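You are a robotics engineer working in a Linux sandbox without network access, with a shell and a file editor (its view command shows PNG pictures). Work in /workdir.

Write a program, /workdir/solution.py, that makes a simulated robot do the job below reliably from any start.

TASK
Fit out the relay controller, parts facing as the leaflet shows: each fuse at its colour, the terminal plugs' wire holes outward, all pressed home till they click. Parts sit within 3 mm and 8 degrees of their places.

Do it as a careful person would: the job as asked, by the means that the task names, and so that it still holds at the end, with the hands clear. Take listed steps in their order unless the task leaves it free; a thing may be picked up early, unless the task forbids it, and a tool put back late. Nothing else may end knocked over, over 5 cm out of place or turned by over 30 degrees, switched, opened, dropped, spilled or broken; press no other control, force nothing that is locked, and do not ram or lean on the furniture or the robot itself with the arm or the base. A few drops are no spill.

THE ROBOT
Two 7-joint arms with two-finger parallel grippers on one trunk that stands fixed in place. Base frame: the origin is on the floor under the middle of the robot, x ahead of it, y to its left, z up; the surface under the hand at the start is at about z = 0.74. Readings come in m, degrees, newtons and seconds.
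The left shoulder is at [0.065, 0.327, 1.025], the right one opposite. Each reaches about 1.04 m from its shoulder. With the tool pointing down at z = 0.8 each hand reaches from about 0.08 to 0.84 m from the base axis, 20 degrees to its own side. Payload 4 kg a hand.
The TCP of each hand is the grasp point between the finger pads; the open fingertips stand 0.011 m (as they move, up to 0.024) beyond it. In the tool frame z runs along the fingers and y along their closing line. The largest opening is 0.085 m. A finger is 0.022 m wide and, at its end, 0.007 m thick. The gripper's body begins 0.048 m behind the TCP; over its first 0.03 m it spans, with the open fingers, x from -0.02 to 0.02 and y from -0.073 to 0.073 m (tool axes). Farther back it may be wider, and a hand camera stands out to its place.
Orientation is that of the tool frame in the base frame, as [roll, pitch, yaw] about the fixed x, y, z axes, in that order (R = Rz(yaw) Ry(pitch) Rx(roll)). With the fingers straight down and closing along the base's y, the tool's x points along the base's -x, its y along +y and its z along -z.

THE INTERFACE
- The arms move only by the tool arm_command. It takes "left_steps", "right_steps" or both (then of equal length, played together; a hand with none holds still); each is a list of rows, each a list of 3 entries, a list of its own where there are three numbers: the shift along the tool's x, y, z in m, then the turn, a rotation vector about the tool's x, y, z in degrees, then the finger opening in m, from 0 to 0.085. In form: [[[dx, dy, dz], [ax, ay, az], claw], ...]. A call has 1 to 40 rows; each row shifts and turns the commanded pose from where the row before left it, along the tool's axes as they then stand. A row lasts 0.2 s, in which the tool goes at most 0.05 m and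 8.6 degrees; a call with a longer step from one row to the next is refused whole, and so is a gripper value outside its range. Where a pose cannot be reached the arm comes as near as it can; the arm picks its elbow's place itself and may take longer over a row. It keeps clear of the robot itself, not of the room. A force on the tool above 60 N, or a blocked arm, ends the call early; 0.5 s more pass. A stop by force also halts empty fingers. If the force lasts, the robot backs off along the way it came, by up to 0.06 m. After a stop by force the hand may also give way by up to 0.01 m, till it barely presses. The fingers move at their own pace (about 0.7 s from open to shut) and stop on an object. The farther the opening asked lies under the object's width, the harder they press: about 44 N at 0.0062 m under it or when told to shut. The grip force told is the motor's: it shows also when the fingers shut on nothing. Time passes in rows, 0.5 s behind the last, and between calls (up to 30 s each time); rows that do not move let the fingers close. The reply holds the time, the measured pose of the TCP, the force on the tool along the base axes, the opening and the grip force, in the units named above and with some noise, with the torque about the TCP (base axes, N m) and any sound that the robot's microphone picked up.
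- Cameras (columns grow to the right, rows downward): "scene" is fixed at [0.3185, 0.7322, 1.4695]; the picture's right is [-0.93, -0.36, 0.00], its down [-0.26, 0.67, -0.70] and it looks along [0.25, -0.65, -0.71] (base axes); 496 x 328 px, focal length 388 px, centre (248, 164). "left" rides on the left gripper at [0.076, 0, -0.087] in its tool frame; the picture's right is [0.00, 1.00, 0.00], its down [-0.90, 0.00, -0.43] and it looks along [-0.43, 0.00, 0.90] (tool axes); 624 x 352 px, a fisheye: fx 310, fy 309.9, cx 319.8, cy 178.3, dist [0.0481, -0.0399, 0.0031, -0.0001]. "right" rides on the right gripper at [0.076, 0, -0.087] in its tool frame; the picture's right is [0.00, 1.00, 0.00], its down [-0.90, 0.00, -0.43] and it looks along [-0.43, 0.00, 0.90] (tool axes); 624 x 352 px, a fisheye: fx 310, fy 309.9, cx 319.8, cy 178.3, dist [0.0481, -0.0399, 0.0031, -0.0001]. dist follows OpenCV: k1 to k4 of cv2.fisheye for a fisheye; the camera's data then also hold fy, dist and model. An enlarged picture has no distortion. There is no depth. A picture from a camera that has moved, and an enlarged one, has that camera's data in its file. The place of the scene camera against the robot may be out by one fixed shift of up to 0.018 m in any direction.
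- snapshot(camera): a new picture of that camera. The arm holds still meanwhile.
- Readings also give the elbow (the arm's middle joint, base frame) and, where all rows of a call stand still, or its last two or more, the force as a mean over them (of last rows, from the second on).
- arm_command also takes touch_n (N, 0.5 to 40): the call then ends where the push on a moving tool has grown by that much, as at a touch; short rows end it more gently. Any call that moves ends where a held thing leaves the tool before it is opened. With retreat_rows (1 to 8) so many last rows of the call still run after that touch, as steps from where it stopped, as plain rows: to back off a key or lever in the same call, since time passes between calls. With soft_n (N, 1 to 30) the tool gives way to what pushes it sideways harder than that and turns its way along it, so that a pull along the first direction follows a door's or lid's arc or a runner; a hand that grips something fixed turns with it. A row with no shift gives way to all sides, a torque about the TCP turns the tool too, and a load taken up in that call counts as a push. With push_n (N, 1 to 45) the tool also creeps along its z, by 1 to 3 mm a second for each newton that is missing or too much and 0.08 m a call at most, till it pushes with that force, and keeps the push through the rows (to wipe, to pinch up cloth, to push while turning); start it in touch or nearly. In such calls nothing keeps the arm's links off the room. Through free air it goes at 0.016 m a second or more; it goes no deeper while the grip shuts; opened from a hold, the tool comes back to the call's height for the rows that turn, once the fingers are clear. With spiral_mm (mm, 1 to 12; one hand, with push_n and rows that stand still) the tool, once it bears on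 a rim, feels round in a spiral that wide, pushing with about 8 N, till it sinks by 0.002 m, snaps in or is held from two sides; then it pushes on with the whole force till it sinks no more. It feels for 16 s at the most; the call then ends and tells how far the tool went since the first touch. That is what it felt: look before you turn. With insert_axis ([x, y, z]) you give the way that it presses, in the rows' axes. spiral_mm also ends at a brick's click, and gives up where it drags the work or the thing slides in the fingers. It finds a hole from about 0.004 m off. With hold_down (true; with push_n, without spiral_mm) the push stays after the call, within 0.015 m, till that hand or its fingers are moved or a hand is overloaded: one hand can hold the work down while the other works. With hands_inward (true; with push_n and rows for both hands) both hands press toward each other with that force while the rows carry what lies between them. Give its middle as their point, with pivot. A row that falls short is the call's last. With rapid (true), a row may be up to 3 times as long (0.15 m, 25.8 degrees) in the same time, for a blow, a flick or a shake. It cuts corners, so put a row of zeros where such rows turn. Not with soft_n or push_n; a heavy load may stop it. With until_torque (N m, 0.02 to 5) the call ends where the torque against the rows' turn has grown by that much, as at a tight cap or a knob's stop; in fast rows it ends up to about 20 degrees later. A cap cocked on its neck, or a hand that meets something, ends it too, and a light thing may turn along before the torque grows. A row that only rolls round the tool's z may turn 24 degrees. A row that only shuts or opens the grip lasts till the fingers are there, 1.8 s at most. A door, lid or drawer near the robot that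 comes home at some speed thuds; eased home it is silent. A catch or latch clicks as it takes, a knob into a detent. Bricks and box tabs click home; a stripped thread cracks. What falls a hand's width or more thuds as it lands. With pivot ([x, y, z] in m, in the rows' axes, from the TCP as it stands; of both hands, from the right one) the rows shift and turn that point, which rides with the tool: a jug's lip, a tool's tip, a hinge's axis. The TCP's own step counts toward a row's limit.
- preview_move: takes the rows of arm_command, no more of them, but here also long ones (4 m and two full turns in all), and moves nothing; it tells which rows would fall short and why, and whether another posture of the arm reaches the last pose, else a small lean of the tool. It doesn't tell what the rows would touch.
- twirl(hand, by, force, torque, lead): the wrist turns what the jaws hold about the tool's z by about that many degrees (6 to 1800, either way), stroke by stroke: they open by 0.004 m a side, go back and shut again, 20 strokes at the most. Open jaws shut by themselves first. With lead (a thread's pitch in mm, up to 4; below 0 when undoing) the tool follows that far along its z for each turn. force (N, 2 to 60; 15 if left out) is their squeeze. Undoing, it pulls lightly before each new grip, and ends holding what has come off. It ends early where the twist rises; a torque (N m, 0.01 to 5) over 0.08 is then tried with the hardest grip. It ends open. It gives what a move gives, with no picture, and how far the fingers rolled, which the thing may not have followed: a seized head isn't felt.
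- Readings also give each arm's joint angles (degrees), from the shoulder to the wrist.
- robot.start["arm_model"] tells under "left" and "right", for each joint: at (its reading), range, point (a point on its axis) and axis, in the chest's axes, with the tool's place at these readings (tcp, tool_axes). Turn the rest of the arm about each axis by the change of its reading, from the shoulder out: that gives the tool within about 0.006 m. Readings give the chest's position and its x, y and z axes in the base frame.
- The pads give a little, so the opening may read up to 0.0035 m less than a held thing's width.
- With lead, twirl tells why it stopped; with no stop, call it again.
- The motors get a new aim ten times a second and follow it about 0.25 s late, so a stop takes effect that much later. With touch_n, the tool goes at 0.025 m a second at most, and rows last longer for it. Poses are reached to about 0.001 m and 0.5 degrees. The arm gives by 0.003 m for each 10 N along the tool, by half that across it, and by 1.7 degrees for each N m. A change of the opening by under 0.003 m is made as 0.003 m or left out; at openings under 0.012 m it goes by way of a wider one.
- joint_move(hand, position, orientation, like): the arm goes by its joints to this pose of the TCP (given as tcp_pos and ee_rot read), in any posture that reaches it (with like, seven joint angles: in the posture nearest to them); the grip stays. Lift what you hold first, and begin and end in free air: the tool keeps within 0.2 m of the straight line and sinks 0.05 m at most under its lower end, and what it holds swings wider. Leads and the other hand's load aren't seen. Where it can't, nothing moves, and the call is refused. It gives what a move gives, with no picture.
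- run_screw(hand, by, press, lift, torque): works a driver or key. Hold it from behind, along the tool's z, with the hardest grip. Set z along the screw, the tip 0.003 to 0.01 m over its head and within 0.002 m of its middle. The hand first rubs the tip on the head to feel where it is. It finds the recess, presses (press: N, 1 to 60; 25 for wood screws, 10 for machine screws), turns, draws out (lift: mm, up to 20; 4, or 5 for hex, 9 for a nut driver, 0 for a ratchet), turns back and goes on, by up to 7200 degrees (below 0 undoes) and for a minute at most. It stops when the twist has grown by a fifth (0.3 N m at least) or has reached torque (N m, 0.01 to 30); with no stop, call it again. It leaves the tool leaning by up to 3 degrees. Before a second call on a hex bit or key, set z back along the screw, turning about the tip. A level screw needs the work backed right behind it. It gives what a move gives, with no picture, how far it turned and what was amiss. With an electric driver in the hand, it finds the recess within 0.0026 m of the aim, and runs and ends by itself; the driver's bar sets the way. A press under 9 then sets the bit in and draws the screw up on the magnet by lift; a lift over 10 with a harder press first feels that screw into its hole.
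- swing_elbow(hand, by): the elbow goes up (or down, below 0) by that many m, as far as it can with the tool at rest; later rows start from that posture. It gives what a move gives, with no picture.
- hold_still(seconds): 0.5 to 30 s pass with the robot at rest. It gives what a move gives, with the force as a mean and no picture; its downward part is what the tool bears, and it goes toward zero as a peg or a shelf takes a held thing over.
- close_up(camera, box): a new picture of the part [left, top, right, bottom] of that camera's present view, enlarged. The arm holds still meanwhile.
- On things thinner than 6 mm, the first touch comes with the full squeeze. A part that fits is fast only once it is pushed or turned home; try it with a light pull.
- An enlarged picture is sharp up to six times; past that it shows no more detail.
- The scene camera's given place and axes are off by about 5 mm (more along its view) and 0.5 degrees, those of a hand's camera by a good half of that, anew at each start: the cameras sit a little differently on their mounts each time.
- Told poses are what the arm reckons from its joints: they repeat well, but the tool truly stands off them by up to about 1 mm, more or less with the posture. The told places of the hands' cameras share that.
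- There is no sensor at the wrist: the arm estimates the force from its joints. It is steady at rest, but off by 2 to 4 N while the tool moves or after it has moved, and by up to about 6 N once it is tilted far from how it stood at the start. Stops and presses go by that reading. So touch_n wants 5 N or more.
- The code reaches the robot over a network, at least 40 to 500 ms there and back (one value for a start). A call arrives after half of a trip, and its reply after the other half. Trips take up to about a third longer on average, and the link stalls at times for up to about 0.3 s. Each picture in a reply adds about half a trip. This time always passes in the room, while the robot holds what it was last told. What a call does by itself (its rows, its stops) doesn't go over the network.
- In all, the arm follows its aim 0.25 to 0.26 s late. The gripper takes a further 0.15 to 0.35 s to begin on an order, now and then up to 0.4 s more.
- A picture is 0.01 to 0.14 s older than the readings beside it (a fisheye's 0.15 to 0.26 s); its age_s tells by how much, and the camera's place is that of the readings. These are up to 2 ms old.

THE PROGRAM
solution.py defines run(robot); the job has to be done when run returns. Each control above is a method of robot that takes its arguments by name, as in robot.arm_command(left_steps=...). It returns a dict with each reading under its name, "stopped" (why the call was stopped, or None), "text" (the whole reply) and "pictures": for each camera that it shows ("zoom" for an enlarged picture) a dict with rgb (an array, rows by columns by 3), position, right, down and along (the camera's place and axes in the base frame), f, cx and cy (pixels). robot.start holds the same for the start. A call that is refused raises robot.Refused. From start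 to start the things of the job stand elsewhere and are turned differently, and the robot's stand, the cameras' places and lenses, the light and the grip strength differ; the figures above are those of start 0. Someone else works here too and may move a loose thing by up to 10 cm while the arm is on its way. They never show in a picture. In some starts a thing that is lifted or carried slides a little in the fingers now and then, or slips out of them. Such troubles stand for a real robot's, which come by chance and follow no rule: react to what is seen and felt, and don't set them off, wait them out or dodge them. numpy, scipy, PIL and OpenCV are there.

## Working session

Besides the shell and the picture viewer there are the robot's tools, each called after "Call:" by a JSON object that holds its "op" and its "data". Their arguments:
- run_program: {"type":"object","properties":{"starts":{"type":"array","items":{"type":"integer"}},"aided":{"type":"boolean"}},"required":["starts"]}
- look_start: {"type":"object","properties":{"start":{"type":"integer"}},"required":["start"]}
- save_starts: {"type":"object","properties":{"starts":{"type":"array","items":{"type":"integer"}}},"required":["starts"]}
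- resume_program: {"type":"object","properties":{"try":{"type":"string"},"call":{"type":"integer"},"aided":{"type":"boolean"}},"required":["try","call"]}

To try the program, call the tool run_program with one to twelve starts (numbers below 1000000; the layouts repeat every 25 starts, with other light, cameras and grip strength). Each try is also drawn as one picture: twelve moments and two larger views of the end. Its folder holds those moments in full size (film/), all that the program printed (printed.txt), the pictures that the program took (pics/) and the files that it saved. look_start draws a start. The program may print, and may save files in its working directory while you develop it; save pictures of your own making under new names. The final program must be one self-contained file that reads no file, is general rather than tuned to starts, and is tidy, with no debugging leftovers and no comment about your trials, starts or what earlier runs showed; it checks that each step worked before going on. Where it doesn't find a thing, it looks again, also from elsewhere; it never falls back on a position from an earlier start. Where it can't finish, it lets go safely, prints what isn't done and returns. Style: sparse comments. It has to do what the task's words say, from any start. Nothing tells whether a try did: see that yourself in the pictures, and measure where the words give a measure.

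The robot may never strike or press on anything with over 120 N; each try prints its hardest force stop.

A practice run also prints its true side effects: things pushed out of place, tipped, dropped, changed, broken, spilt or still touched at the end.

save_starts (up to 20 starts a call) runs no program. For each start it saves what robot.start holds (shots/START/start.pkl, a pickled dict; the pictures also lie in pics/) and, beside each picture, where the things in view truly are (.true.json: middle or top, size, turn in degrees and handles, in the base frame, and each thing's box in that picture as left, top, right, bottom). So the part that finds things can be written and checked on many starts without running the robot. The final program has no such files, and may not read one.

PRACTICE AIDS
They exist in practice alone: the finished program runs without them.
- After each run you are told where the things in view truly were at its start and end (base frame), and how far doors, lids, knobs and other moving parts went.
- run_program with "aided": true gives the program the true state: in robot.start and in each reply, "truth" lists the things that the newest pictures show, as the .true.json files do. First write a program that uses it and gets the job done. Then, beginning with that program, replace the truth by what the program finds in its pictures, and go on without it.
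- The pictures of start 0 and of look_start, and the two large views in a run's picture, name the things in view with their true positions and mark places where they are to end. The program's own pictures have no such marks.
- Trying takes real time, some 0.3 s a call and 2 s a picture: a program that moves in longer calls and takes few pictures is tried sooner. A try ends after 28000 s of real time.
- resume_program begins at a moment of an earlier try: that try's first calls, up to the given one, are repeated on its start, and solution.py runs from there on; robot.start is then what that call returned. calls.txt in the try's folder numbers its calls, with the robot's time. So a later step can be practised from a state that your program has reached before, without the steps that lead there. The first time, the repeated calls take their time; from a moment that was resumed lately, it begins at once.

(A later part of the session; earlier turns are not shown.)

```bash
cd /workdir && cat src/k_job.py
```

```text
# ---------------------------------------------------------------- the job

def trace(*words):  #DEV
    print(f"{JOB.link.readings['time']:6.1f}", *(np.round(w, 2) if isinstance(w, (float, np.ndarray)) else w for w in words), flush=True, file=open("trace.txt", "a"))  #DEV
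def truth(name, T):  #DEV
    c = apply(T, PARTS[name].shape.middle)  #DEV
    things = [t for t in getattr(JOB.link.robot, "truth", None) or [] if all(w in t["name"] for w in name.split()) and "holder" not in t["name"]]  #DEV
    if not things: return ""  #DEV
    t = min(things, key=lambda t: np.linalg.norm(t["centre"] - c))  #DEV
    return f"err {np.round((c - t['centre']) / MM, 1)} tilt {tilt_of(T):.0f}/{t['tilt']} yaw {heading(T[:3, 0]):.0f}/{t['yaw']}"  #DEV
class Thing:
    """A part or a piece of furniture; a part may have been placed by a hand, or started into a socket."""

    def __init__(self, name, T, shape=None):
        self.name, self.T, self.kind = name, T, PARTS.get(name)
        self.shape = shape or self.kind.shape
        self.placed, self.started, self.tries, self.misses = False, None, 0, 0

    @property
    def middle(self):
        return apply(self.T, self.shape.middle)

    @property
    def flat(self):
        return bool((self.kind.rests @ self.T[2, :3]).max() > 0.999)


class Place:
    def __init__(self, name, seat):
        self.name, self.T, self.filled = name, pose(p=vec(*seat) * MM), False


# Where the tool stands against its aim when a tenon bears on a socket's rim.
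RIM = -0.7 * MM


def hover(tool):
    return shifted(tool, 0.03 * EZ - 0.04 * tool[:3, 2])


class Job:
    # Hand, y, and the stops along x with the hand's lean.
    SWEEP = (("left", 0.25, ((0.36, 0), (0.55, 0), (0.69, 15))), ("right", -0.44, ((0.36, 0), (0.55, 0), (0.69, 15))),
             ("right", -0.08, ((0.69, 15), (0.55, 0), (0.36, 0))))
    SECOND_SWEEP = (("right", -0.26, ((0.3, 0), (0.45, 0), (0.62, 0), (0.7, 25))), ("right", -0.55, ((0.7, 25), (0.47, 0))),
                    ("left", 0.48, ((0.33, 0), (0.52, 0), (0.7, 25))), ("left", 0.1, ((0.7, 25), (0.62, 0), (0.45, 0), (0.3, 0))))

    def __init__(self, robot):
        self.link = Link(robot)
        self.arms = [Arm(self.link, side) for side in HANDS]
        self.arms[0].other, self.arms[1].other = self.arms[::-1]
        self.board, self.furniture, self.loose, self.places = None, [], [], []
        self.failures, self.removals = [], Counter()

    def fitted(self):
        return [Thing(place.name, self.board.T @ place.T) for place in self.places if place.filled]

    def things(self, *but):
        return [thing for thing in self.furniture + self.fitted() + self.loose if thing not in but]

    def solids(self, *but):
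        return [(thing.T, thing.shape) for thing in self.things(*but)]

    def missing(self):
        names = [place.name for place in self.places if not place.filled]
        for part in self.loose:
            names.remove(part.name)
        return names

    def use(self, arm):
        arm.other.park()
        self.arm = arm
        return arm

    # ------------------------------------------------------------ looking

    def look_down(self, side, x, y, lean):
        arm = self.use(self.arms[HANDS.index(side)])
        arm.open_wide()
        arm.go(pose(downward(0, lean), (x, y, TABLE + 0.26)))

    def overlook(self, x, y):
        side = self.arm.side if y * self.arm.kin.side > -0.1 else self.arm.other.side
        self.look_down(side, np.clip(x, 0.3, 0.69), y, np.clip((x - 0.6) * 150, 0, 25))

    def sweep(self, columns):
        views = []
        for side, y, stops in columns:
            for x, lean in stops:
                with suppress(Trouble):
                    self.look_down(side, x, y, lean)
                    views += self.arm.tiles()
        return views

    def find_furniture(self, views):
        ground = ground_map(views, TABLE + BOARD_HEIGHT)
        T = None
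        if self.board:
            T = fit_board(self.board.T, views, [(place.T, PARTS[place.name].shape.cores) for place in self.places if place.filled])
        if T is None and (T := find_board(views, ground)) is None:
            return False
        if not self.board:
            labels = read_labels(views, T)
            self.board, self.places = Thing("board", T, board_shape(labels)), [Place(*place) for place in places(labels)]
        self.board.T, foot = T, find_leaflet(views, T)
        taken = [(T, BOARD), *([] if foot is None else [(foot, LEAFLET_FOOT)])]
        self.furniture = [self.board, *(Thing("rack", *rack) for rack in find_racks(views, ground, taken))]
        if foot is not None:
            self.furniture.append(Thing("leaflet", foot @ LEAFLET_SLOPE, LEAFLET))
            for arm in self.arms:
                arm.leaflet = KDTree(apply(foot @ LEAFLET_SLOPE, LEAFLET.skin(8 * MM)[0]))
        return True

    def update(self, views):
        """Forgets the loose parts that the views show to be gone, and looks for the missing ones."""
        sights = [Sight(view, self.solids(*self.loose)) for view in views]
        for part in list(self.loose):
            screens = screens_of(near(self.solids(part), part.middle, 0.06))
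            fits = [sight.colour_fit(part.kind, aligned(part.T, part.shape, sight.view), screens)
                    for sight in sights if sight.view.shows(sight.view.project(part.middle), 40)]
            if max(fits, default=0) < -0.15:
                trace("gone", part.name, part.middle, max(fits))  #DEV
                self.loose.remove(part)
        for sight in sights:
            sight.learn([(part.T, part.shape) for part in self.loose])
        found = find_parts(sights, self.missing())
        for name, T in found: trace("   found", name, apply(T, PARTS[name].shape.middle), truth(name, T))  #DEV
        self.loose += [Thing(name, T) for name, T in found]

    def survey(self):
        """Finds everything afresh; looks from more places if something stays unseen."""
        self.loose, views = [], []
        for columns in (self.SWEEP, self.SECOND_SWEEP):
            views += self.sweep(columns)
            if self.find_furniture(views):
                self.update(views)
                trace("SURVEY", len(self.furniture), len(self.loose), "missing", self.missing())  #DEV
                if not self.missing():
                    return

    def search(self, points, bearable):
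        """Looks about the points, then everywhere, till no more than that many parts are missing."""
        for x, y, _ in points:
            for ahead in (0.02, -0.08):
                with suppress(Trouble):
                    self.overlook(x + ahead, y)
                    self.update(self.arm.tiles())
                trace("search", self.missing())  #DEV
                if len(self.missing()) <= bearable:
                    return
        self.survey()

    def sight(self, part, field):
        """Looks at the part, and corrects the places of the things about it."""
        things = self.things(part)
        sight = Sight(self.arm.look(part.middle, field), [(thing.T, thing.shape) for thing in things])
        for thing, solid in zip(things, sight.solids):
            if near([solid], part.middle, field / 3):
                thing.T = solid[0]
        return sight

    def locate(self, part, sights):
        kind = part.kind
        guesses = [(0, part.T, part.flat), *sights[0].guesses(kind, part.middle)]
        score, T = fit_part(kind, guesses, sights, part.T if part.placed else None)
        trace(" locate", score, *kind.apart(T, part.T) * vec(1000, 1), truth(part.name, T))  #DEV
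        if score < 1.05:
            others = [fit_thoroughly(kind, apply(T, kind.shape.middle), sights)]
            others += [(s, P) for s, _, P in candidates(sights[:1], [part.name]) if s > 0.9] if score < 0.95 else []
            score, T = max([(score + 0.05, T), *others], key=lambda other: other[0])
            trace(" locate again", score, truth(part.name, T))  #DEV
        if score < 0.78:
            self.loose.remove(part)
            raise Trouble(f"the {part.name} is not where it was")
        T = min((T @ S for S in kind.turns), key=lambda P: gap(P, part.T)[1])
        part.T = plug_facing(T, sights) if kind.keyed else T

    def shown_on_board(self, part):
        """Whether a look shows the part standing where it should on the board."""
        on_board = inv(self.board.T) @ part.T
        sight = self.sight(part, 0.1)
        part.T = self.board.T @ on_board
        screens = screens_of(near(sight.solids, part.middle, 0.06))
        colours, edges = sight.colour_fit(part.kind, part.T, screens), Edges(part.shape, part.T, sight.view, 1.5 * MM, screens)
        trace(" shown", colours, edges.match(), edges.weight.mean() if len(edges.weight) else 0, truth(part.name, part.T))  #DEV
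        return colours > -0.35

    def refit_board(self, views, part):
        """Corrects the board's pose by views over the held part, the widest first."""
        for view in views:
            view.screens.append((view.tool @ self.arm.held, part.shape.boxes))
        parts = [(thing.T, thing.shape) for thing in self.things(part, *self.furniture)]
        screens = screens_of(near(parts, self.board.middle, 0.15))
        T = refine(BOARD, self.board.T, views, level_at(TABLE + BOARD_HEIGHT, 0.05 * MM), (5, 3, 2, 1.2, 0.8, 0.6), screens)
        match = Edges(BOARD, T, views[0], 0.8 * MM, screens).match()
        trace(" board", match, (T[:3, 3] - self.board.T[:3, 3]) / MM, T[2, 3] / MM, heading(T[:3, 0]))  #DEV
        for view in views:
            view.screens.pop()
        if match < 0.2:
            raise BoardMoved("the board is not where it was")
        self.board.T = T

    def check_hold(self, part, view):
        """Corrects the held part's pose by the view; tells how far it was off."""
        before = self.arm.held
        score, held = fit_held(part.kind, before, Sight(view, self.solids(part)))
        trace(" held", score, (apply(held, part.shape.middle) - apply(before, part.shape.middle)) / MM, np.degrees(rotvec(held[:3, :3] @ before[:3, :3].T))[1], truth(part.name, view.tool @ held))  #DEV
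        if score < 0.55:
            raise Trouble(f"the {part.name} does not sit right in the fingers")
        self.arm.held = held
        return part.kind.apart(held, before)[0]

    # ------------------------------------------------------------ picking and putting down

    def surcharge(self, part, stay):
        """What a hand in some direction costs extra: for a change of hand or of approach, and for having failed there."""
        present = self.arm.pose[:3, :3]

        def extra(arm, R):
            cost = 0.5 * (arm is not self.arm) + stay * 4 * (arm is not self.arm or angle(R.T @ present) > 16)
            return cost + sum(3 for who, T in self.failures if who is arm and angle(R.T @ T[:3, :3]) < 25
                              and np.linalg.norm(T[:3, 3] - part.middle) < 0.05)
        return extra

    def plan(self, part, place, stay=False):
        """A move with the part; a drag if no grip fits or several have missed."""
        setting = self.solids(part), self.arms, self.surcharge(part, stay)
        move = plan(part.kind, part.T, place and self.board.T @ place.T, *setting)
        if (move is None or part.misses > 3) and tilt_of(part.T) > 15:
            return best_drag(part.kind, part.T, *setting) or move
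        return move

    def lookout(self, tool):
        """A pose well over the grip and to its side, clear of the leaflet."""
        arm, options = self.arm, []
        for up, aside, cost in ((0.065, 0.04, 0), (0.065, -0.04, 0), (0.065, 0, 2), (0.025, 0, 6)):
            T = shifted(hover(tool), up * EZ + aside * tool[:3, 1])
            if (q := arm.kin.solve(T, arm.joints, [hover(tool), tool])) is not None:
                options.append((cost + arm.kin.cost(T) - 300 * min(arm.clearances(q[None])[0, 1:].min(), 0), T))
        if not options:
            raise Trouble("out of reach")
        return min(options, key=lambda option: option[0])[1]

    def approach(self, part, place):
        """Brings a hand over the part, looks twice and gives the move to make; None if this approach does not suit."""
        move = self.plan(part, place)
        if move is None:
            trace(part.name, "NO WAY", part.middle, f"tilt {tilt_of(part.T):.0f}")  #DEV
            self.overlook(part.middle[0] - 0.02 * (part.tries % 5), part.middle[1])
            self.locate(part, [self.sight(part, 0.14)])
            return None
        arm, tool = self.use(move.arm), part.T @ move.grip
        if isinstance(move, Drag): trace(part.name, "-> drag", arm.side, move.shift / MM, move.cost)  #DEV
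        if not isinstance(move, Drag): trace(part.name, "->", "seat" if move.goal.seat else f"table {tilt_of(move.goal.T):.0f}", arm.side, part.middle, f"tilt {tilt_of(part.T):.0f} lean {lean_of(tool):.0f}>{lean_of(move.goal.T @ move.grip):.0f} w {move.width / MM:.0f} cost {move.cost:.1f}", "gentle" * int(move.gentle), "shallow" * int(move.shallow), "rough" * int(move.rough))  #DEV
        self.failures.append((arm, tool))
        arm.open_wide()
        arm.go(lookout := self.lookout(tool), [hover(tool), tool])
        self.failures.pop()
        sights = []
        for field in (0.2, 0.11):
            if sights:
                arm.slide(shifted(hover(tool), max(lookout[2, 3] - hover(tool)[2, 3] - 0.01, 0) * EZ), hover(tool))
            sights.insert(0, self.sight(part, field))
            self.locate(part, sights)
            move = self.plan(part, place, stay=True)
            if move is None or move.arm is not arm or not close(tool, part.T @ move.grip, 0.03, 25):
                trace(" other plan", move and gap(tool, part.T @ move.grip))  #DEV
                return None
            tool = part.T @ move.grip
        return move

    def grasp(self, part, move):
        """Comes down from the hover and shuts the fingers on the part; gives the opening they had."""
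        arm, tool, tips = self.arm, part.T @ move.grip, part.T @ move.tips
        fits = [s for s in SLACKS if room(tips[:3, :3], tips[:3, 3], np.zeros(1), move.width, s, move.source.cloud)[0] > -1e-4]
        opening = opening_for(move.width, max(fits, default=SLACKS[-1]))
        self.failures.append((arm, tool))
        arm.grip(opening)
        arm.line(hover(tool))
        if not arm.feel(tool, 8, 2 * MM, 5 * MM):
            trace(" short", (arm.pose[:3, 3] - tool[:3, 3]) / MM)  #DEV
            raise Trouble("the fingers met something on the way")
        if move.gentle or move.shallow:
            lower = tool[2, 3] - arm.touch_down(4 * MM)[2, 3]
            arm.line(shifted(tool, (0.5 * MM + fingertip(move.width) - fingertip(opening) - lower) * EZ))
        if move.gentle:
            arm.pinch(move.width)
        else:
            arm.grip(0)
        trace(" gripped", arm.opening / MM, "of", move.width / MM, (arm.pose[:3, 3] - tool[:3, 3]) / MM, vec(*self.link.readings[arm.side + "_force"]), arm.squeeze)  #DEV
        least = 3 * MM if move.rough else max(move.width - 3.5 * MM, 3 * MM)
        if arm.squeeze < 2 or not least < arm.opening < move.width + 2.5 * MM:
            arm.grip(opening)
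            raise Trouble(f"the fingers did not close on the {part.name}")
        self.failures.pop()
        held = inv(arm.pose) @ part.T
        held = pose(toward(held[:3, :3] @ move.grip[:3, 1], EY)) @ held
        held[1, 3] -= apply(held, move.grip[:3, 3])[1]
        arm.held = held

    def drag(self, part, move):
        arm, tool = self.arm, part.T @ move.grip
        self.failures.append((arm, tool))
        arm.grip(0)
        arm.slide(hover(tool), shifted(tool, 6 * MM * EZ), step=0.01)
        arm.bear(6, touch := arm.touch_down(0.012))
        arm.line(shifted(arm.aim, move.shift), step=2 * MM, touch_n=15)
        trace(" dragged", (touch - tool)[:3, 3] / MM, (arm.pose - touch)[:3, 3] / MM, vec(*self.link.readings[arm.side + "_force"]))  #DEV
        part.T, part.placed, part.misses = shifted(part.T, (arm.pose - touch)[:3, 3] * (EX + EY)), False, 0
        arm.line(hover(arm.pose), step=0.012)
        arm.open_wide()
        self.locate(part, [self.sight(part, 0.14)])

    def comes_away(self):
        arm = self.arm
        return arm.feel(shifted(arm.pose, 0.014 * EZ), 12, 3 * MM, 3 * MM)

    def let_go(self):
        arm = self.arm
        arm.relax()
        arm.grip(arm.opening + 6 * MM)
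        arm.line(hover(arm.pose), step=0.012)

    def pick(self, part, move):
        self.grasp(part, move)
        tool = self.arm.pose
        if not self.comes_away():
            self.arm.line(tool, step=3 * MM)
            self.let_go()
            self.failures.append((self.arm, tool))
            part.tries += 5
            raise Trouble(f"the {part.name} does not come away")
        part.misses = 0
        self.arm.slide(shifted(tool, 0.095 * EZ))

    def put_down(self, part, T, known):
        """Lowers the part by touch to that pose; 'known' tells whether the pads have fixed how it sits in them."""
        arm = self.arm
        arm.go(shifted(T @ inv(arm.held), 0.095 * EZ), [T @ inv(arm.held)])
        if known:
            self.check_hold(part, arm.look(apply(arm.pose @ arm.held, part.shape.middle), 0.09))
        tool = T @ inv(arm.held)
        arm.slide(shifted(tool, 0.05 * EZ))
        arm.feel(shifted(tool, -0.012 * EZ), 6, 0.0135)
        trace(" down", (arm.pose[:3, 3] - tool[:3, 3]) / MM)  #DEV
        if arm.pose[2, 3] - tool[2, 3] > (6 if known else 15) * MM:
            raise Trouble("something lies in the way")
        part.T, part.placed = T, known
        self.let_go()

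    def set_aside(self, part):
        """Puts the held part on a bare spot, the same way up; at worst, down where it is."""
        arm, solids = self.arm, self.solids(part)
        now = arm.pose @ arm.held
        poses = [stance.T for stance in table_stances(part.kind, [now[2, :3]], free_spots(solids, now[:3, 3], 3), solids)]
        for T in sorted(poses, key=lambda T: arm.strain(T @ inv(arm.held)) + gap(T, now)[1] / 90)[:6]:
            if arm.held is not None:
                with suppress(Trouble):
                    arm.rise()
                    self.put_down(part, T, False)
                    return
        if arm.held is not None:
            arm.feel(shifted(arm.pose, -0.3 * EZ), 7, 0)
            self.let_go()
        self.loose.remove(part)

    # ------------------------------------------------------------ fitting

    def feel_in(self, aim, doubt):
        """Pecks about the aim on the socket's rim till the tenon sinks in; gives the pose of that touch and the rim's height."""
        arm, clicks, across = self.arm, self.link.clicks, level(aim[:3, 1])
        axes = np.array([np.cross(across, EZ), across, EZ])
        spots = grid(np.arange(-28, 29), np.arange(-14, 15)) * 0.25 * MM
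        sight = axes @ aim[:3, :3] @ (arm.mount - arm.held)[:3, 3]
        unexplored, rims, rim, way_up = np.ones(spots.shape[:2]), [], RIM, []
        for _ in range(14):
            # A part that sits higher in the fingers than it looked also sits nearer to the camera.
            centre = 0.7 * np.clip(rim - RIM, -3 * MM, 3 * MM) * sight[:2] / sight[2]
            belief = unexplored * (1 + (((spots - centre) / (doubt, 0.7 * MM)) ** 2).sum(-1) / 4) ** -3
            spot = spots.reshape(-1, 2)[ndimage.uniform_filter(belief, 7).argmax()] @ axes[:2]
            arm.slide(*way_up, shifted(aim, spot + (max(rims, default=MM) + 2.5 * MM) * EZ), step=0.01)
            arm.line(shifted(aim, spot - 0.015 * EZ), step=1.5 * MM, touch_n=6)
            touch = arm.pose
            touch[2, 3] -= arm.bear(5, touch)
            for force in (12, 16, 20, 24):
                sunk = arm.bear(force, touch)
                off = axes @ (arm.pose - aim)[:3, 3]
                trace("  peck", force, off / MM, sunk / MM)  #DEV
                if self.link.clicks > clicks or sunk > 1.2 * MM and rim - off[2] > 2.5 * MM:
                    return touch, rim
                if sunk < 0.4 * MM and (rim - off[2] < MM or force > 16):
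                    break
            unexplored *= 1 - 0.85 * np.exp(-(np.linalg.norm(spots - off[:2], axis=-1) / MM) ** 4)
            rims.append(off[2])
            rim, way_up = np.percentile(rims, 70), [shifted(touch, 2.5 * MM * EZ)]
            if sunk > 1.2 * MM or abs(off[2]) > 5 * MM and len(rims) > 2:
                break
        raise Trouble("the part does not enter its socket")

    def push(self, touch, clicks, weak=False):
        """Bears down ever harder till there is a click; tells whether there was."""
        for force in (17, 21) if weak else (20, 25, 30, 36):
            if self.link.clicks == clicks and touch[2, 3] - self.arm.pose[2, 3] < 12 * MM:
                self.arm.bear(force, touch)
        self.arm.relax()
        trace(" PUSHED", self.link.clicks - clicks, (touch - self.arm.pose)[2, 3] / MM)  #DEV
        return self.link.clicks > clicks

    def insert(self, part, move, place):
        """Sets the held part into its socket and pushes; one that does not click is left standing there to be taken anew."""
        arm, entry, clicks = self.arm, part.kind.entry, self.link.clicks
        on_board = inv(self.board.T) @ move.goal.T

        def tool(height):
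            return shifted(self.board.T @ on_board @ inv(arm.held), height * EZ)
        arm.go(tool(0.08), [tool(0)])
        views, slid = [], 0
        for up, field in ((0.035, 0.18), (0.005, 0.12)):
            if views:
                arm.slide(tool(0.05), tool(entry + 0.012))
            views.append(arm.look(apply(self.board.T, on_board[:3, 3] + up * EZ), field))
            slid += self.check_hold(part, views[-1])
            self.refit_board(views, part)
        touch, rim = self.feel_in(tool(entry), min(0.8 * MM + slid / 4, 2 * MM))
        home = self.board.T @ on_board
        if self.push(touch, clicks, move.weak):
            self.finish(part, place, home)
            return
        self.check_hold(part, arm.look(home[:3, 3] + 0.01 * EZ, 0.09))
        height = (arm.pose @ arm.held - home)[2, 3] - rim
        trace(" started", height / MM, tilt_of(arm.pose @ arm.held))  #DEV
        if height > entry - 2 * MM or tilt_of(arm.pose @ arm.held) > 10:
            raise Trouble(f"the {part.name} does not stand in its socket")
        part.T, part.started = shifted(home, max(height, 3 * MM) * EZ), place
        self.let_go()

    def press(self, part, place):
        """Takes a part that stands in its socket anew, squarely, and pushes it home; if it stays loose, draws it out."""
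        part.started, clicks = None, self.link.clicks
        cloud, height = cloud_about(part.middle, self.solids(part)), (part.T - self.board.T @ place.T)[2, 3]
        seat = Stance(part.kind, shifted(part.T, -height * EZ), cloud, True)
        move = best_move(Stance(part.kind, part.T, cloud, True), [(seat, 0)], self.arms, self.surcharge(part, False))
        if move is None:
            raise Trouble(f"no way to press the {part.name}")
        arm, tool = self.use(move.arm), part.T @ move.grip
        trace(part.name, "press", arm.side, f"lean {lean_of(tool):.0f} w {move.width / MM:.0f} cost {move.cost:.1f}")  #DEV
        arm.open_wide()
        arm.go(shifted(hover(tool), 0.03 * EZ), [tool])
        arm.slide(hover(tool))
        if not self.shown_on_board(part):
            raise Trouble(f"the {part.name} does not stand in its socket")
        self.grasp(part, move)
        if not self.push(arm.pose, clicks):
            stand = arm.pose
            if self.comes_away():
                raise Trouble(f"the {part.name} does not click")
            arm.line(stand, step=3 * MM)
        self.finish(part, place, shifted(part.T, -height * EZ))

    def finish(self, part, place, home):
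        part.T = home
        self.let_go()
        if not self.shown_on_board(part):
            raise Trouble(f"the {part.name} does not show in its socket")
        trace(" HOME", part.name)  #DEV
        place.filled = True
        self.loose.remove(part)

    # ------------------------------------------------------------ the whole

    def carry(self, part, place):
        """Makes one move with the part toward its place, or with no place aside."""
        if part.started:
            self.press(part, place)
        elif isinstance(move := self.approach(part, place), Drag):
            self.drag(part, move)
        elif move:
            self.pick(part, move)
            if move.goal.seat:
                self.insert(part, move, place)
            else:
                self.put_down(part, move.goal.T, not move.rough)

    def attempt(self, part, place):
        part.tries, part.misses = part.tries + 1, part.misses + 1
        missing, origin = len(self.missing()), part.middle
        try:
            self.carry(part, place)
            self.arm.rise()
            return
        except (Trouble, ValueError) as trouble:
            trace("TROUBLE", type(trouble).__name__, trouble)  #DEV
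            if isinstance(trouble, ValueError): import traceback; trace(traceback.format_exc())  #DEV
            cause, scene = type(trouble), self.arm.pose[:3, 3]
        with suppress(Trouble):
            if cause is Slipped:
                self.loose.remove(part)
            elif self.arm.held is not None:
                self.set_aside(part)
            self.arm.rise()
        if cause is BoardMoved:
            self.survey()
        else:
            self.search([part.middle] if part in self.loose else [scene, origin], missing)

    def astray(self, part):
        on_board = bool(near([(self.board.T, BOARD)], part.middle, 0.01)) and part.middle[2] > TABLE + BOARD_HEIGHT
        return on_board and not part.started

    def clear_board(self, place):
        """Takes off the board what lies on it and is not wanted yet."""
        while strays := [part for part in self.loose if part.name != place.name and self.astray(part)
                         and part.tries < 4 and self.removals[part.name] < 4]:
            self.removals[strays[0].name] += 1
            self.attempt(strays[0], None)

    def fill(self, place):
        for _ in range(16):
            mine = [part for part in self.loose if part.name == place.name and part.started in (None, place) and part.tries < 12]
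            if place.filled or not mine:
                return
            part = min(mine, key=lambda p: (not p.started, p.tries // 5, not self.astray(p), not p.placed,
                                            -round(p.T[2, 2]), p.middle[0]))
            self.attempt(part, None if self.astray(part) and not part.flat else place)

    def undone(self):
        return [place.name for place in self.places if not place.filled] if self.places else ["all parts (no board found)"]

    def work(self):
        for _ in range(3):
            self.survey()
            self.removals.clear()
            for place in self.places:
                if not place.filled:
                    self.clear_board(place)
                    self.fill(place)
            if not self.undone():
                return

    def withdraw(self):
        with suppress(Trouble):
            if self.arm.held is not None:
                self.arm.feel(shifted(self.arm.pose, -0.3 * EZ), 7, 0)
                self.let_go()
        for arm in (self.arm, self.arm.other):
            with suppress(Trouble):
                arm.park()


def run(robot):
    global JOB  #DEV
    job = Job(robot)
    JOB = job  #DEV
    try:
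        job.work()
    finally:
        job.withdraw()
        print("Not fitted: " + ", ".join(job.undone()) if job.undone() else "All parts are fitted.")
```

```bash
cd /workdir && cat src/j_arm.py && cat src/f_hand.py && cat x10.py xr.py
```

```text
# ---------------------------------------------------------------- the arms

class Trouble(Exception):
    """A step that did not work."""


class Refusal(Trouble):
    """The robot would not make a move."""


class Slipped(Trouble):
    """The part has left the fingers."""


class BoardMoved(Trouble):
    """The board is not where it was seen."""


class Link:
    """The robot and its latest readings."""

    def __init__(self, robot):
        self.robot, self.readings, self.clicks = robot, robot.start, 0

    def __call__(self, control, **arguments):
        try:
            reply = getattr(self.robot, control)(**arguments)
        except self.robot.Refused as refusal:
            trace("REFUSED", control, refusal)  #DEV
            raise Refusal(f"{control} was refused: {refusal}") from None
        if "left_tcp_pos" in reply:
            self.readings = reply
        self.clicks += any(sound in str(reply.get("heard")) for sound in ("snap", "click"))
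        if reply.get("heard"): trace("  heard", reply["heard"])  #DEV
        return reply


# Place in the tool's frame and radius of the balls that enclose the hand.
HAND_BALLS = MM * np.array([(0, 0, 25, 28), (0, 32, 0, 28), (0, -32, 0, 28), (0, 45, -55, 40), (0, -45, -55, 40),
                            (70, 0, -107, 52), (0, 0, -120, 55), (0, 0, -185, 55), (0, 0, -250, 55)])
BALL_RADII = np.r_[HAND_BALLS[:, 3], np.full(6, 0.055)]
# For each newton of a straight push down the arm gives way upward and, by a share of that, away from its shoulder.
GIVE, SLANT = 0.57 * MM, 0.4


class Arm:
    def __init__(self, link, side):
        self.link, self.side = link, side
        start, picture = link.readings, link.readings["pictures"][side]
        self.kin = Kinematics(start["arm_model"][side], pose(np.array(start["chest axes"]).T, start["chest position"]))
        self.mount = inv(self.pose) @ camera_pose(picture)
        self.matrix = np.array([[picture["f"], 0, picture["cx"]], [0, picture["fy"], picture["cy"]], [0, 0, 1]])
        self.distortion, self.frame = vec(*picture["dist"]), vec(*picture["rgb"].shape[1::-1])
        self.shift, self.gain = None, np.ones(3)
        self.aim, self.bearing, self.claw, self.held = self.pose, False, WIDEST, None
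        self.rest = pose(downward(), (0.3, 0.47 * self.kin.side, 1.02))
        self.other, self.leaflet = None, None
        self.dice = np.random.default_rng(0)

    @property
    def pose(self):
        turn, position = (self.link.readings[self.side + key] for key in ("_ee_rot", "_tcp_pos"))
        return pose(Rotation.from_euler("xyz", turn, degrees=True).as_matrix(), position)

    @property
    def joints(self):
        return vec(*self.link.readings[self.side + "_joint angles"])

    @property
    def opening(self):
        return self.link.readings[self.side + "_gripper_width"]

    @property
    def squeeze(self):
        return self.link.readings[self.side + "_finger_force"]

    def strain(self, T):
        return 0.4 * max(self.kin.cost(T), self.kin.cost(shifted(T, 0.09 * EZ)))

    def call(self, control, **arguments):
        """Tells whether the call was stopped."""
        stopped = self.link(control, **arguments).get("stopped")
        if self.held is not None and (self.opening < 2 * MM or self.squeeze < 1):
            self.held, self.bearing = None, False
            raise Slipped("the part left the fingers")
        return bool(stopped)

    def play(self, rows, **options):
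        return self.call("arm_command", **{self.side + "_steps": [[*row, self.claw] for row in rows]}, **options)

    def grip(self, opening):
        self.claw, self.held = float(min(opening, WIDEST)), None
        self.play([([0, 0, 0], [0, 0, 0])])

    def pinch(self, width):
        """Shuts the fingers by steps till they just hold."""
        for opening in np.arange(width + MM, 11 * MM, -3 * MM):
            if self.squeeze < 2.5:
                self.grip(opening)

    def line(self, *poses, step=0.025, **options):
        """Goes straight through the poses; tells whether it came to the last one unstopped."""
        rows, A = [], self.aim if self.bearing or close(self.aim, self.pose, 1.4 * MM, 1) else self.pose
        for B in poses:
            count = 1 + int(max(np.array(gap(A, B)) / (step, 7)))
            for i in range(count):
                D = inv(blend(A, B, i / count)) @ blend(A, B, (i + 1) / count)
                rows.append((D[:3, 3].tolist(), np.degrees(rotvec(D[:3, :3])).tolist()))
            A = B
        stopped = any(self.play(rows[i:i + 40], **options) for i in range(0, len(rows), 40))
        self.aim, self.bearing = self.pose if stopped else A, False
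        return not stopped and close(self.pose, A, 4 * MM, 3)

    def slide(self, *poses, **options):
        if not self.line(*poses, **options):
            raise Trouble("the hand did not get there")

    def feel(self, T, force, near_enough, step=4 * MM):
        """Goes to the pose or till it touches; a touch far from the pose is tried again, as the reading is rough."""
        if not self.line(T, step=step, touch_n=force) and gap(self.pose, T)[0] > near_enough:
            self.line(T, step=step, touch_n=force + 3)
        return gap(self.pose, T)[0] < near_enough

    def bear(self, force, touch):
        """Bears straight down with about that force where it touched; tells how far it has sunk since the touch."""
        way = (self.pose[2, 3] - touch[2, 3]) * EZ + force * GIVE * (SLANT * level(self.kin.shoulder - touch[:3, 3]) - EZ)
        self.line(shifted(touch, way), shifted(touch, way), step=2.5 * MM)
        self.bearing = True
        trace("   bear", force, (self.pose[:3, 3] - touch[:3, 3]) / MM, vec(*self.link.readings[self.side + "_force"]))  #DEV
        return touch[2, 3] - self.pose[2, 3]

    def touch_down(self, most):
        """Goes down till it bears lightly on something; gives the pose of that touch."""
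        touch = self.pose
        self.line(shifted(touch, -most * EZ), step=1.5 * MM, touch_n=6)
        touch[2, 3] = self.pose[2, 3]
        touch[2, 3] -= self.bear(4, touch)
        return touch

    def relax(self):
        if self.bearing:
            self.line(self.pose, step=5 * MM)

    def balls(self, q):
        T, points, _ = self.kin.chain(q)
        hand = HAND_BALLS[:, :3] @ T[:, :3, :3].swapaxes(1, 2) + T[:, None, :3, 3]
        fore = np.linspace(points[:, 5], points[:, 3], 5, axis=1)
        return np.hstack([hand, fore, (points[:, 3:4] + points[:, 1:2]) / 2])

    def clearances(self, postures):
        """For each posture, the room to spare over the work, to the back wall, to the other arm and to the leaflet."""
        centres, theirs = self.balls(postures), self.other.balls(self.other.joints[None])[0]
        to_other = (np.linalg.norm(centres[:, :, None] - theirs, axis=3) - BALL_RADII).min(2) - 0.025
        to_leaflet = self.leaflet.query(centres, distance_upper_bound=0.1)[0] - 0.012 if self.leaflet else to_other
        return (np.stack([centres[..., 2] - TABLE - 0.055, 1.02 - centres[..., 0], to_other, to_leaflet], 1) - BALL_RADII).min(2)

    def passable(self, stops):
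        """Whether the joints can go from posture to posture on a tame path that is clear of the room."""
        legs = [np.linspace(a, b, 2 + int(np.abs(a - b).max() / 4)) for a, b in zip(stops, stops[1:])]
        for leg in legs:
            T, J = self.kin.jacobian(leg)
            path = T[:, :3, 3] - T[0, :3, 3]
            along = np.clip(path @ unit(path[-1]), 0, np.linalg.norm(path[-1]))
            if np.linalg.norm(path - np.outer(along, unit(path[-1])), axis=1).max() > 0.18:
                return False
            if path[:, 2].min() < min(path[-1, 2], 0) - 0.04:
                return False
            mobility = np.linalg.svd(J, compute_uv=False)[:, -1]
            if self.held is not None and mobility.min() < min(0.04, 0.95 * mobility[[0, -1]].min()):
                return False
        rooms = self.clearances(np.vstack(legs))
        return (rooms.min(0) > np.minimum(rooms[[0, -1]].min(0), 0) - 4 * MM).all()

    def routes(self, start, goal):
        """Lists of postures between start and goal, the plainest first."""
        def moved(q, up, back):
            T = self.kin.chain(q)[0]
            return self.kin.refine(shifted(T, up * EZ + back * level(self.kin.shoulder - T[:3, 3])), q)
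        yield []
        for up, back in ((0.07, 0.03), (0.14, 0.08), (0.1, 0.18), (0.25, 0.15)):
            yield [moved((start + goal) / 2, up, back)]
            yield [moved(start, up, back), moved(goal, up, back)]
            yield [moved(q, up, back) for q in np.linspace(start, goal, 4)]
        ends = moved(start, 0.1, 0.06), moved(goal, 0.1, 0.06)
        for count, spread in ((1, 12), (2, 12), (1, 25), (2, 25), (3, 20)):
            for _ in range(50):
                vias = np.linspace(start, goal, count + 2)[1:-1] + self.dice.normal(0, spread, 7) * vec(1, 1, 1, 1, 2, 1, 1)
                if np.isfinite(self.kin.strain(vias)).all():
                    yield list(vias)
                    yield [ends[0], *vias, ends[1]]

    def go(self, T, then=()):
        """Goes through free air to that pose, in a posture from which the poses in 'then' can be followed."""
        goal = self.kin.solve(T, self.joints, then)
        if goal is None:
            raise Trouble("out of reach")
        refusals = 0
        for vias in self.routes(self.joints, goal):
            if any(q is None for q in vias) or not self.passable([self.joints, *vias, goal]):
                continue
            if vias: trace("  vias", len(vias))  #DEV
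            try:
                stopped = any(self.jump(q) for q in vias) or self.jump(goal, T)
            except Refusal:
                refusals += 1
                if refusals < 4:
                    continue
                raise
            if stopped or not close(self.pose, T, 5 * MM, 3):
                raise Trouble("the arm was held up")
            return
        raise Trouble("no free way")

    def jump(self, posture, T=None, halvings=2):
        """Moves the joints to that posture, by halves if the robot will not do it in one; tells whether it was stopped."""
        T = self.kin.chain(posture)[0] if T is None else T
        angles = Rotation.from_matrix(T[:3, :3]).as_euler("xyz", degrees=True)
        try:
            self.aim = T
            return self.call("joint_move", hand=self.side, position=T[:3, 3].tolist(), orientation=angles.tolist(),
                             like=posture.tolist())
        except Refusal:
            if not halvings:
                raise
        return self.jump((self.joints + posture) / 2, None, halvings - 1) or self.jump(posture, T, halvings - 1)

    def rise(self):
        """Lifts the hand clear of the work."""
        if (lack := TABLE + 0.125 - self.pose[2, 3]) > 0.01:
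            self.line(shifted(self.pose, lack * EZ))

    def park(self):
        if gap(self.pose, self.rest)[0] > 0.02:
            self.rise()
            self.go(self.rest)

    def open_wide(self):
        if self.claw != WIDEST:
            self.grip(WIDEST)

    def close_up(self, box, wait=True):
        if wait:
            self.call("hold_still", seconds=0.5)
        picture = self.link("close_up", camera=self.side, box=[int(b) for b in box])["pictures"]["zoom"]
        shift = np.zeros(3) if self.shift is None else self.shift
        return View(picture, shift, self.gain, camera_pose(picture) @ inv(self.mount), self.opening)

    def look(self, point, field):
        """An enlarged picture about that point, that wide."""
        p = apply(inv(self.pose @ self.mount), point)
        uv = cv2.fisheye.projectPoints(p.reshape(1, 1, 3), np.zeros(3), np.zeros(3), self.matrix, self.distortion)[0].ravel()
        half = int(np.clip(field / 2 / np.linalg.norm(p) * self.matrix[0, 0], 52, (self.frame[1] - 2) / 2))
        uv = np.clip(uv, half, self.frame - 1 - half)
        return self.close_up([*(uv - half), *(uv + half)])

    def tiles(self):
        """Two wide pictures of the table; the first ones also serve to set the camera's place and colours right."""
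        shots = []
        for opening in (0.04, WIDEST) if self.shift is None else ():
            self.grip(opening)
            shots.append(self.close_up([150, 130, 490, 351]))
        if shots:
            shift, contrast = camera_shift(shots)
            trace("camera", self.side, shift / MM, contrast)  #DEV
            self.shift = shift if contrast > 0.25 else None
        views = [self.close_up([120, 0, 350, 230], not shots), self.close_up([290, 0, 520, 230], False)]
        if shots:
            gain = PALETTE["mat"][0] / np.median(np.vstack([view.rgb[200::4, ::4].reshape(-1, 3) for view in views]), 0)
            self.gain[:] = gain / gain.mean()
        return views


# ---------------------------------------------------------------- the gripper

WIDEST = 85 * MM


def fingertip(opening):
    """How far the fingertips stand beyond the TCP."""
    return np.sqrt(0.05715 ** 2 - (opening / 2 - 0.0049) ** 2) - 0.0325


def finger_boxes(opening):
    """Pads, bars and knuckles in the tool's frame."""
    one = MM * np.array([[(-11, 0, -37.5), (11, 6.4, 0)], [(-7.5, 6, -38), (7.5, 13, -6)], [(-20, -3, -70), (20, 22, -38)]])
    one = one + vec(0, opening / 2, fingertip(opening))
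    return np.vstack([one, np.sort(one * vec(1, -1, 1), 1)])


def pad_outline(opening):
    """Points on the pads' outline as the hand's camera sees it, and directions that lead off the pads."""
    lines = (((-11, 0.1, -34), (-11, 0.1, -9), (0, -1, 0), 12), ((11, 6.45, -12), (11, 6.45, -7), (0, 1, 0), 6),
             ((10.6, 1.5, -2.5), (10.6, 5, -2.5), (0.85, 0, 0.53), 8), ((-11, 0.8, -36.7), (-11, 3, -36.7), (0, 0, -1), 6))
    points = np.vstack([np.linspace(a, b, n) for a, b, _, n in lines]) * MM + vec(0, opening / 2, fingertip(opening))
    outward = np.vstack([np.tile(d, (n, 1)) for _, _, d, n in lines])
    return np.vstack([points, points * vec(1, -1, 1)]), np.vstack([outward, outward * vec(1, -1, 1)])


def camera_shift(views):
    """How far the camera truly sits from its told place, from views of its own fingers; and how clear that is."""
    shift = np.zeros(3)
    for step, count in ((1.2, 8), (0.5, 4), (0.2, 4), (0.08, 4)):
        steps = np.arange(-count, count + 1) * step * MM
        shifts = shift + grid(steps, steps, steps[::2] * 1.5).reshape(-1, 3)
        contrast = -0.002 * ((shifts / 0.004) ** 2).sum(1)
        for view in views:
            points, outward = pad_outline(view.opening)
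            moved = apply(view.tool, points) - (shifts @ view.T[:3, :3].T)[:, None]
            off = outward @ view.tool[:3, :3].T * max(step, 0.25) * MM
            outer, inner = (view.tone(view.project(moved + s * off)).mean(-1) for s in (1, -1))
            contrast += np.tanh(outer - inner).mean(1)
        shift = shifts[contrast.argmax()]
    return shift, contrast.max() / len(views)


def resumed(robot, s):
    global JOB
    import pickle
    robot.start = pickle.load(open(f'/workdir/shots/{s}/start.pkl', 'rb'))
    job = JOB = Job(robot); job.link('hold_still', seconds=0.5)
    for arm in job.arms: arm.aim = arm.pose; arm.claw = 0
    return job
def run(robot):
    job=resumed(robot,4); rng=np.random.default_rng(5)
    views=job.sweep([('left',0.1,((0.5,0),(0.62,0))),('right',-0.1,((0.62,0),(0.5,0)))]); job.find_furniture(views)
    job.missing=lambda: [] if job.loose else ['yellow fuse']; job.update(views)
    for n in range(16):
        try:
            if not job.loose: job.search([job.board.middle],0)
            part=job.loose[0]; part.misses=9*(n%4==0)
            move=job.approach(part,None) or job.approach(part,None)
            if isinstance(move,Drag):
                job.drag(part,move); job.arm.rise(); continue
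            job.pick(part,move); arm=job.arm; T=arm.pose
            arm.slide(shifted(T,0.1*level(-T[:3,3])),T); trace("CARRIED",arm.opening/MM,arm.squeeze)
            c=apply(job.board.T,vec(rng.uniform(-.09,.02),rng.choice([.008,.008,-.03]),0.04))
            T=pose(rot(EZ,rng.uniform(-50,50))@T[:3,:3],c)
            arm.go(shifted(T,0.07*EZ)); arm.slide(T)
            arm.grip(0.03); job.loose.remove(part); arm.rise()
            job.search([c],0)
        except Exception as e:
            trace("EXC",repr(e)); job.arm.rise()
    job.withdraw()


def resumed(robot, s):
    global JOB
    import pickle
    robot.start = pickle.load(open(f'/workdir/shots/{s}/start.pkl', 'rb'))
    job = JOB = Job(robot); job.link('hold_still', seconds=0.5)
    for arm in job.arms: arm.aim = arm.pose; arm.claw = 0
    return job
```

```bash
cd /workdir && cat src/d_things.py
```

```text
# ---------------------------------------------------------------- the parts and the furniture

class Kind:
    """A sort of part; its origin is where it rests on its socket, z up.

    A slim one does not stand by itself and is held firmly only by its faces; a keyed one tells its way round by a long side.
    """

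    def __init__(self, blocks, turns=(0,), spacing=0.7, slim=False, keyed=False, handles=()):
        self.shape, self.turns = Shape(blocks, spacing), [pose(rot(EZ, a)) for a in turns]
        self.slim, self.keyed, self.handles = slim, keyed, handles
        self.closings = [*(rot(EZ, a)[:, 0] for a in range(0, 180, 30 if self.shape.round[0] else 90)), EZ]
        self.stuffs = np.unique(self.shape.stuffs)
        self.telling = [self.shape.stuffs[0], *(k for k in self.stuffs if STUFFS[k] == "olive")]
        self.cell = self.shape.reach / 9
        self.entry = -self.shape.lo[2] or 10.5 * MM

    @cached_property
    def hull(self):
        points = self.shape.skin(2.5 * MM)[0]
        return points[ConvexHull(points).vertices]

    @cached_property
    def rests(self):
        """The part's directions that can point up while it lies still."""
        boxes = self.shape.boxes
        centre = np.average(boxes.mean(1), 0, np.prod(boxes[:, 1] - boxes[:, 0], 1))
        ups = [EZ]
        for up in -ConvexHull(self.hull).equations[:, :3]:
            heights = self.hull @ up
            feet = ((self.hull - centre) @ toward(EZ, up))[heights < heights.min() + 0.2 * MM, :2]
            stands = ConvexHull(feet, qhull_options="QJ").equations[:, 2].max() < -0.3 * MM
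            if stands and (np.array(ups) @ up).max() < 0.999:
                ups.append(up)
        return np.array(ups)

    @cached_property
    def templates(self):
        """Lines of sight all round, and for each the share of every stuff in a grid of cells."""
        k = np.arange(240) + 0.5
        z, a = 1 - k / 120, k * 2.39996
        sights = np.stack([np.sqrt(1 - z * z) * np.cos(a), np.sqrt(1 - z * z) * np.sin(a), z], 1)
        frames = np.array([toward(EZ, s) for s in sights])
        steps = (np.arange(38) - 18.5) * self.cell / 2
        rays = grid(steps, steps, [-0.1]).reshape(-1, 3)
        met = np.array([self.shape.cast(self.shape.middle + rays @ F.T, np.tile(F[:, 2], (len(rays), 1)))[1] for F in frames])
        shares = (met.reshape(-1, 19, 2, 19, 2, 1) == self.stuffs).mean((2, 4), dtype=np.float32)
        return frames, shares.reshape(len(frames), -1)

    @cached_property
    def area(self):
        return self.templates[1].sum(1).mean() * self.cell ** 2

    def unrest(self, T):
        """How unlikely the part is to lie that way on a bare table: high, or on its head."""
        def height(up):
            return self.shape.middle @ up - (self.hull @ up).min()
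        return 15 * (height(T[2, :3]) - min(map(height, self.rests))) + 0.08 * (T[2, 2] < -0.5)

    def apart(self, A, B):
        """Distance and angle between two poses, alike turns of the part not counted."""
        return (np.linalg.norm(apply(A, self.shape.middle) - apply(B, self.shape.middle)),
                min(gap(A @ S, B)[1] for S in self.turns))


def module(colour, size, *blocks):
    return Kind([block(colour, size, (0, 1.6), bevel=0.2), block("black", (20, 8), (-9, 0)), *blocks],
                handles=[2 + i for i, (_, box, *_) in enumerate(blocks) if np.ptp(box[:, 2]) > 5 * MM])


FUSE_COLOURS = ("red", "blue", "yellow", "green")
PARTS = {f"{c} fuse": Kind([block(c, (18.4, 4.9), (0, 10.3), bevel=0.4), block(c, (19.1, 5.8), (10.3, 12.4), bevel=0.4),
                            *(block("metal", (5.3, 0.9), (-6.5, 0), (x, 0)) for x in (-4.7, 4.7))], (0, 180), 0.5, slim=True)
         for c in FUSE_COLOURS}
PARTS["plug"] = Kind([block("green", (21.1, 12.5), (0, 14), bevel=0.5), block("green", (19, 7), (-8, 0), bevel=0.4),
                      *(block("metal", 3.6, (14,), (x, 0.4)) for x in (-7.5, -2.5, 2.5, 7.5)),
                      *(block("black", (3.6, 0), (2.6, 8.2), (x, -6.25)) for x in (-7.5, -2.5, 2.5, 7.5))], spacing=0.6, keyed=True)
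PARTS["display module"] = module("blue", (48, 30), block("black", (44, 20), (1.6, 9.5), (0, -3), 0.3),
                                 block("olive", (39, 15), (9.5,), (0, -3)), block("metal", (22, 3), (1.6, 5.4), (0, 11), 0.3))
PARTS["control module"] = module("purple", (50, 28), block("metal", (20.2, 20.2), (1.6, 9.4), (-13, 0), 0.3),
                                 block("black", (14, 12), (1.6, 2.8), (12, 0)))
PARTS["radio module"] = module("red", (30, 28), block("metal", (18.2, 20.2), (1.6, 9.6), (-3, 0), 0.3),
                               block("orange", 5, (1.6, 20), (11, 9), 0.3))
PARTS["knob"] = Kind([block("metal", 19, (0, 11), bevel=0.2), block("metal", 18, (11, 15.7), bevel=1),
                      block("metal", 13, (15.7,)), block("black", 6.5, (0,))], range(0, 360, 15))
PARTS["relay"] = Kind([block("orange", (21, 27), (3, 31), bevel=1), block("black", (21, 26.7), (0, 3), bevel=0.3),
                       *(block("brass", (4.9, 1.3), (-9, 0), (x, y)) for x in (-5.2, 5.2) for y in (-7, 7))], (0, 180))

# The board's origin is the middle of its top; its plugs' side is -y.
COLUMNS = (-98, -57, -16, 25)
MODULE_PLACES = {"display module": (86, 46), "control module": (86, -2), "radio module": (68, -50)}
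BOARD_HEIGHT = 12.6 * MM


def places(colours):
    """Name and seat on the board of every part, in the leaflet's order."""
    return [*((f"{c} fuse", (x, -10, 8.5)) for c, x in zip(colours, COLUMNS)), *(("plug", (x, -54, 10)) for x in COLUMNS),
            *((name, (*at, 10)) for name, at in MODULE_PLACES.items()), ("knob", (108, -50, 9)),
            *(("relay", (x, 38, 11)) for x in COLUMNS)]


def board_shape(labels):
    return Shape([
        block("laminate", (249.6, 149.6), (-1.6, 0)), block("grey", (283, 160), (-12.6, -9.6)),
        *(block("black", (25, 31), (0, 11), (x, 38), 0.5) for x in COLUMNS),
        *(block("black", (24, 10), (0, 8.5), (x, -10), 0.5) for x in COLUMNS),
        *(block(colour, (22.4, 7.3), (0,), (x, -23)) for colour, x in zip(labels, COLUMNS)),
        *(block("green", (25.6, 13.5), (0, 10), (x, -54), 0.3) for x in COLUMNS),
        *(block("laminate", (20.7, 8.8), (10,), (x, -54)) for x in COLUMNS),
        *(block("black", (26.4, 14.5), (0, 10), at, 0.3) for at in MODULE_PLACES.values()),
        block("metal", (13, 13), (0, 5.8), (108, -50)), block("metal", 6, (5.8, 19.5), (108, -50))],
        2, [seat for _, seat in places(labels)])


BOARD = board_shape(["paper"] * 4)
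RACKS = [Shape([block("grey", (196, width), (0, height), bevel=0.3), *(block("black", pocket, (height,), (x, 0)) for x in row)],
               2, [(x, 0, height) for x in row])
         for width, height, pocket, row in (
             (29, 11.5, (15.8, 2), (-72, -24, 24, 72)), (33, 13, (20.8, 8.8), (-72, -24, 24, 72)),
             (42.5, 14.5, (17.2, 16), (-72, -24, 24, 72)), (48.6, 13.5, (21.7, 9.9), (-67, 6, 71)))]
LEAFLET = Shape([block("paper", (420, 297), (-2, 0), (0, 148.5))], 4)
LEAFLET_FOOT = Shape([block("paper", (420, 195), (0, 1), (0, 97.5))], 4)
LEAFLET_SLOPE = pose(rot(EX, 60))
```

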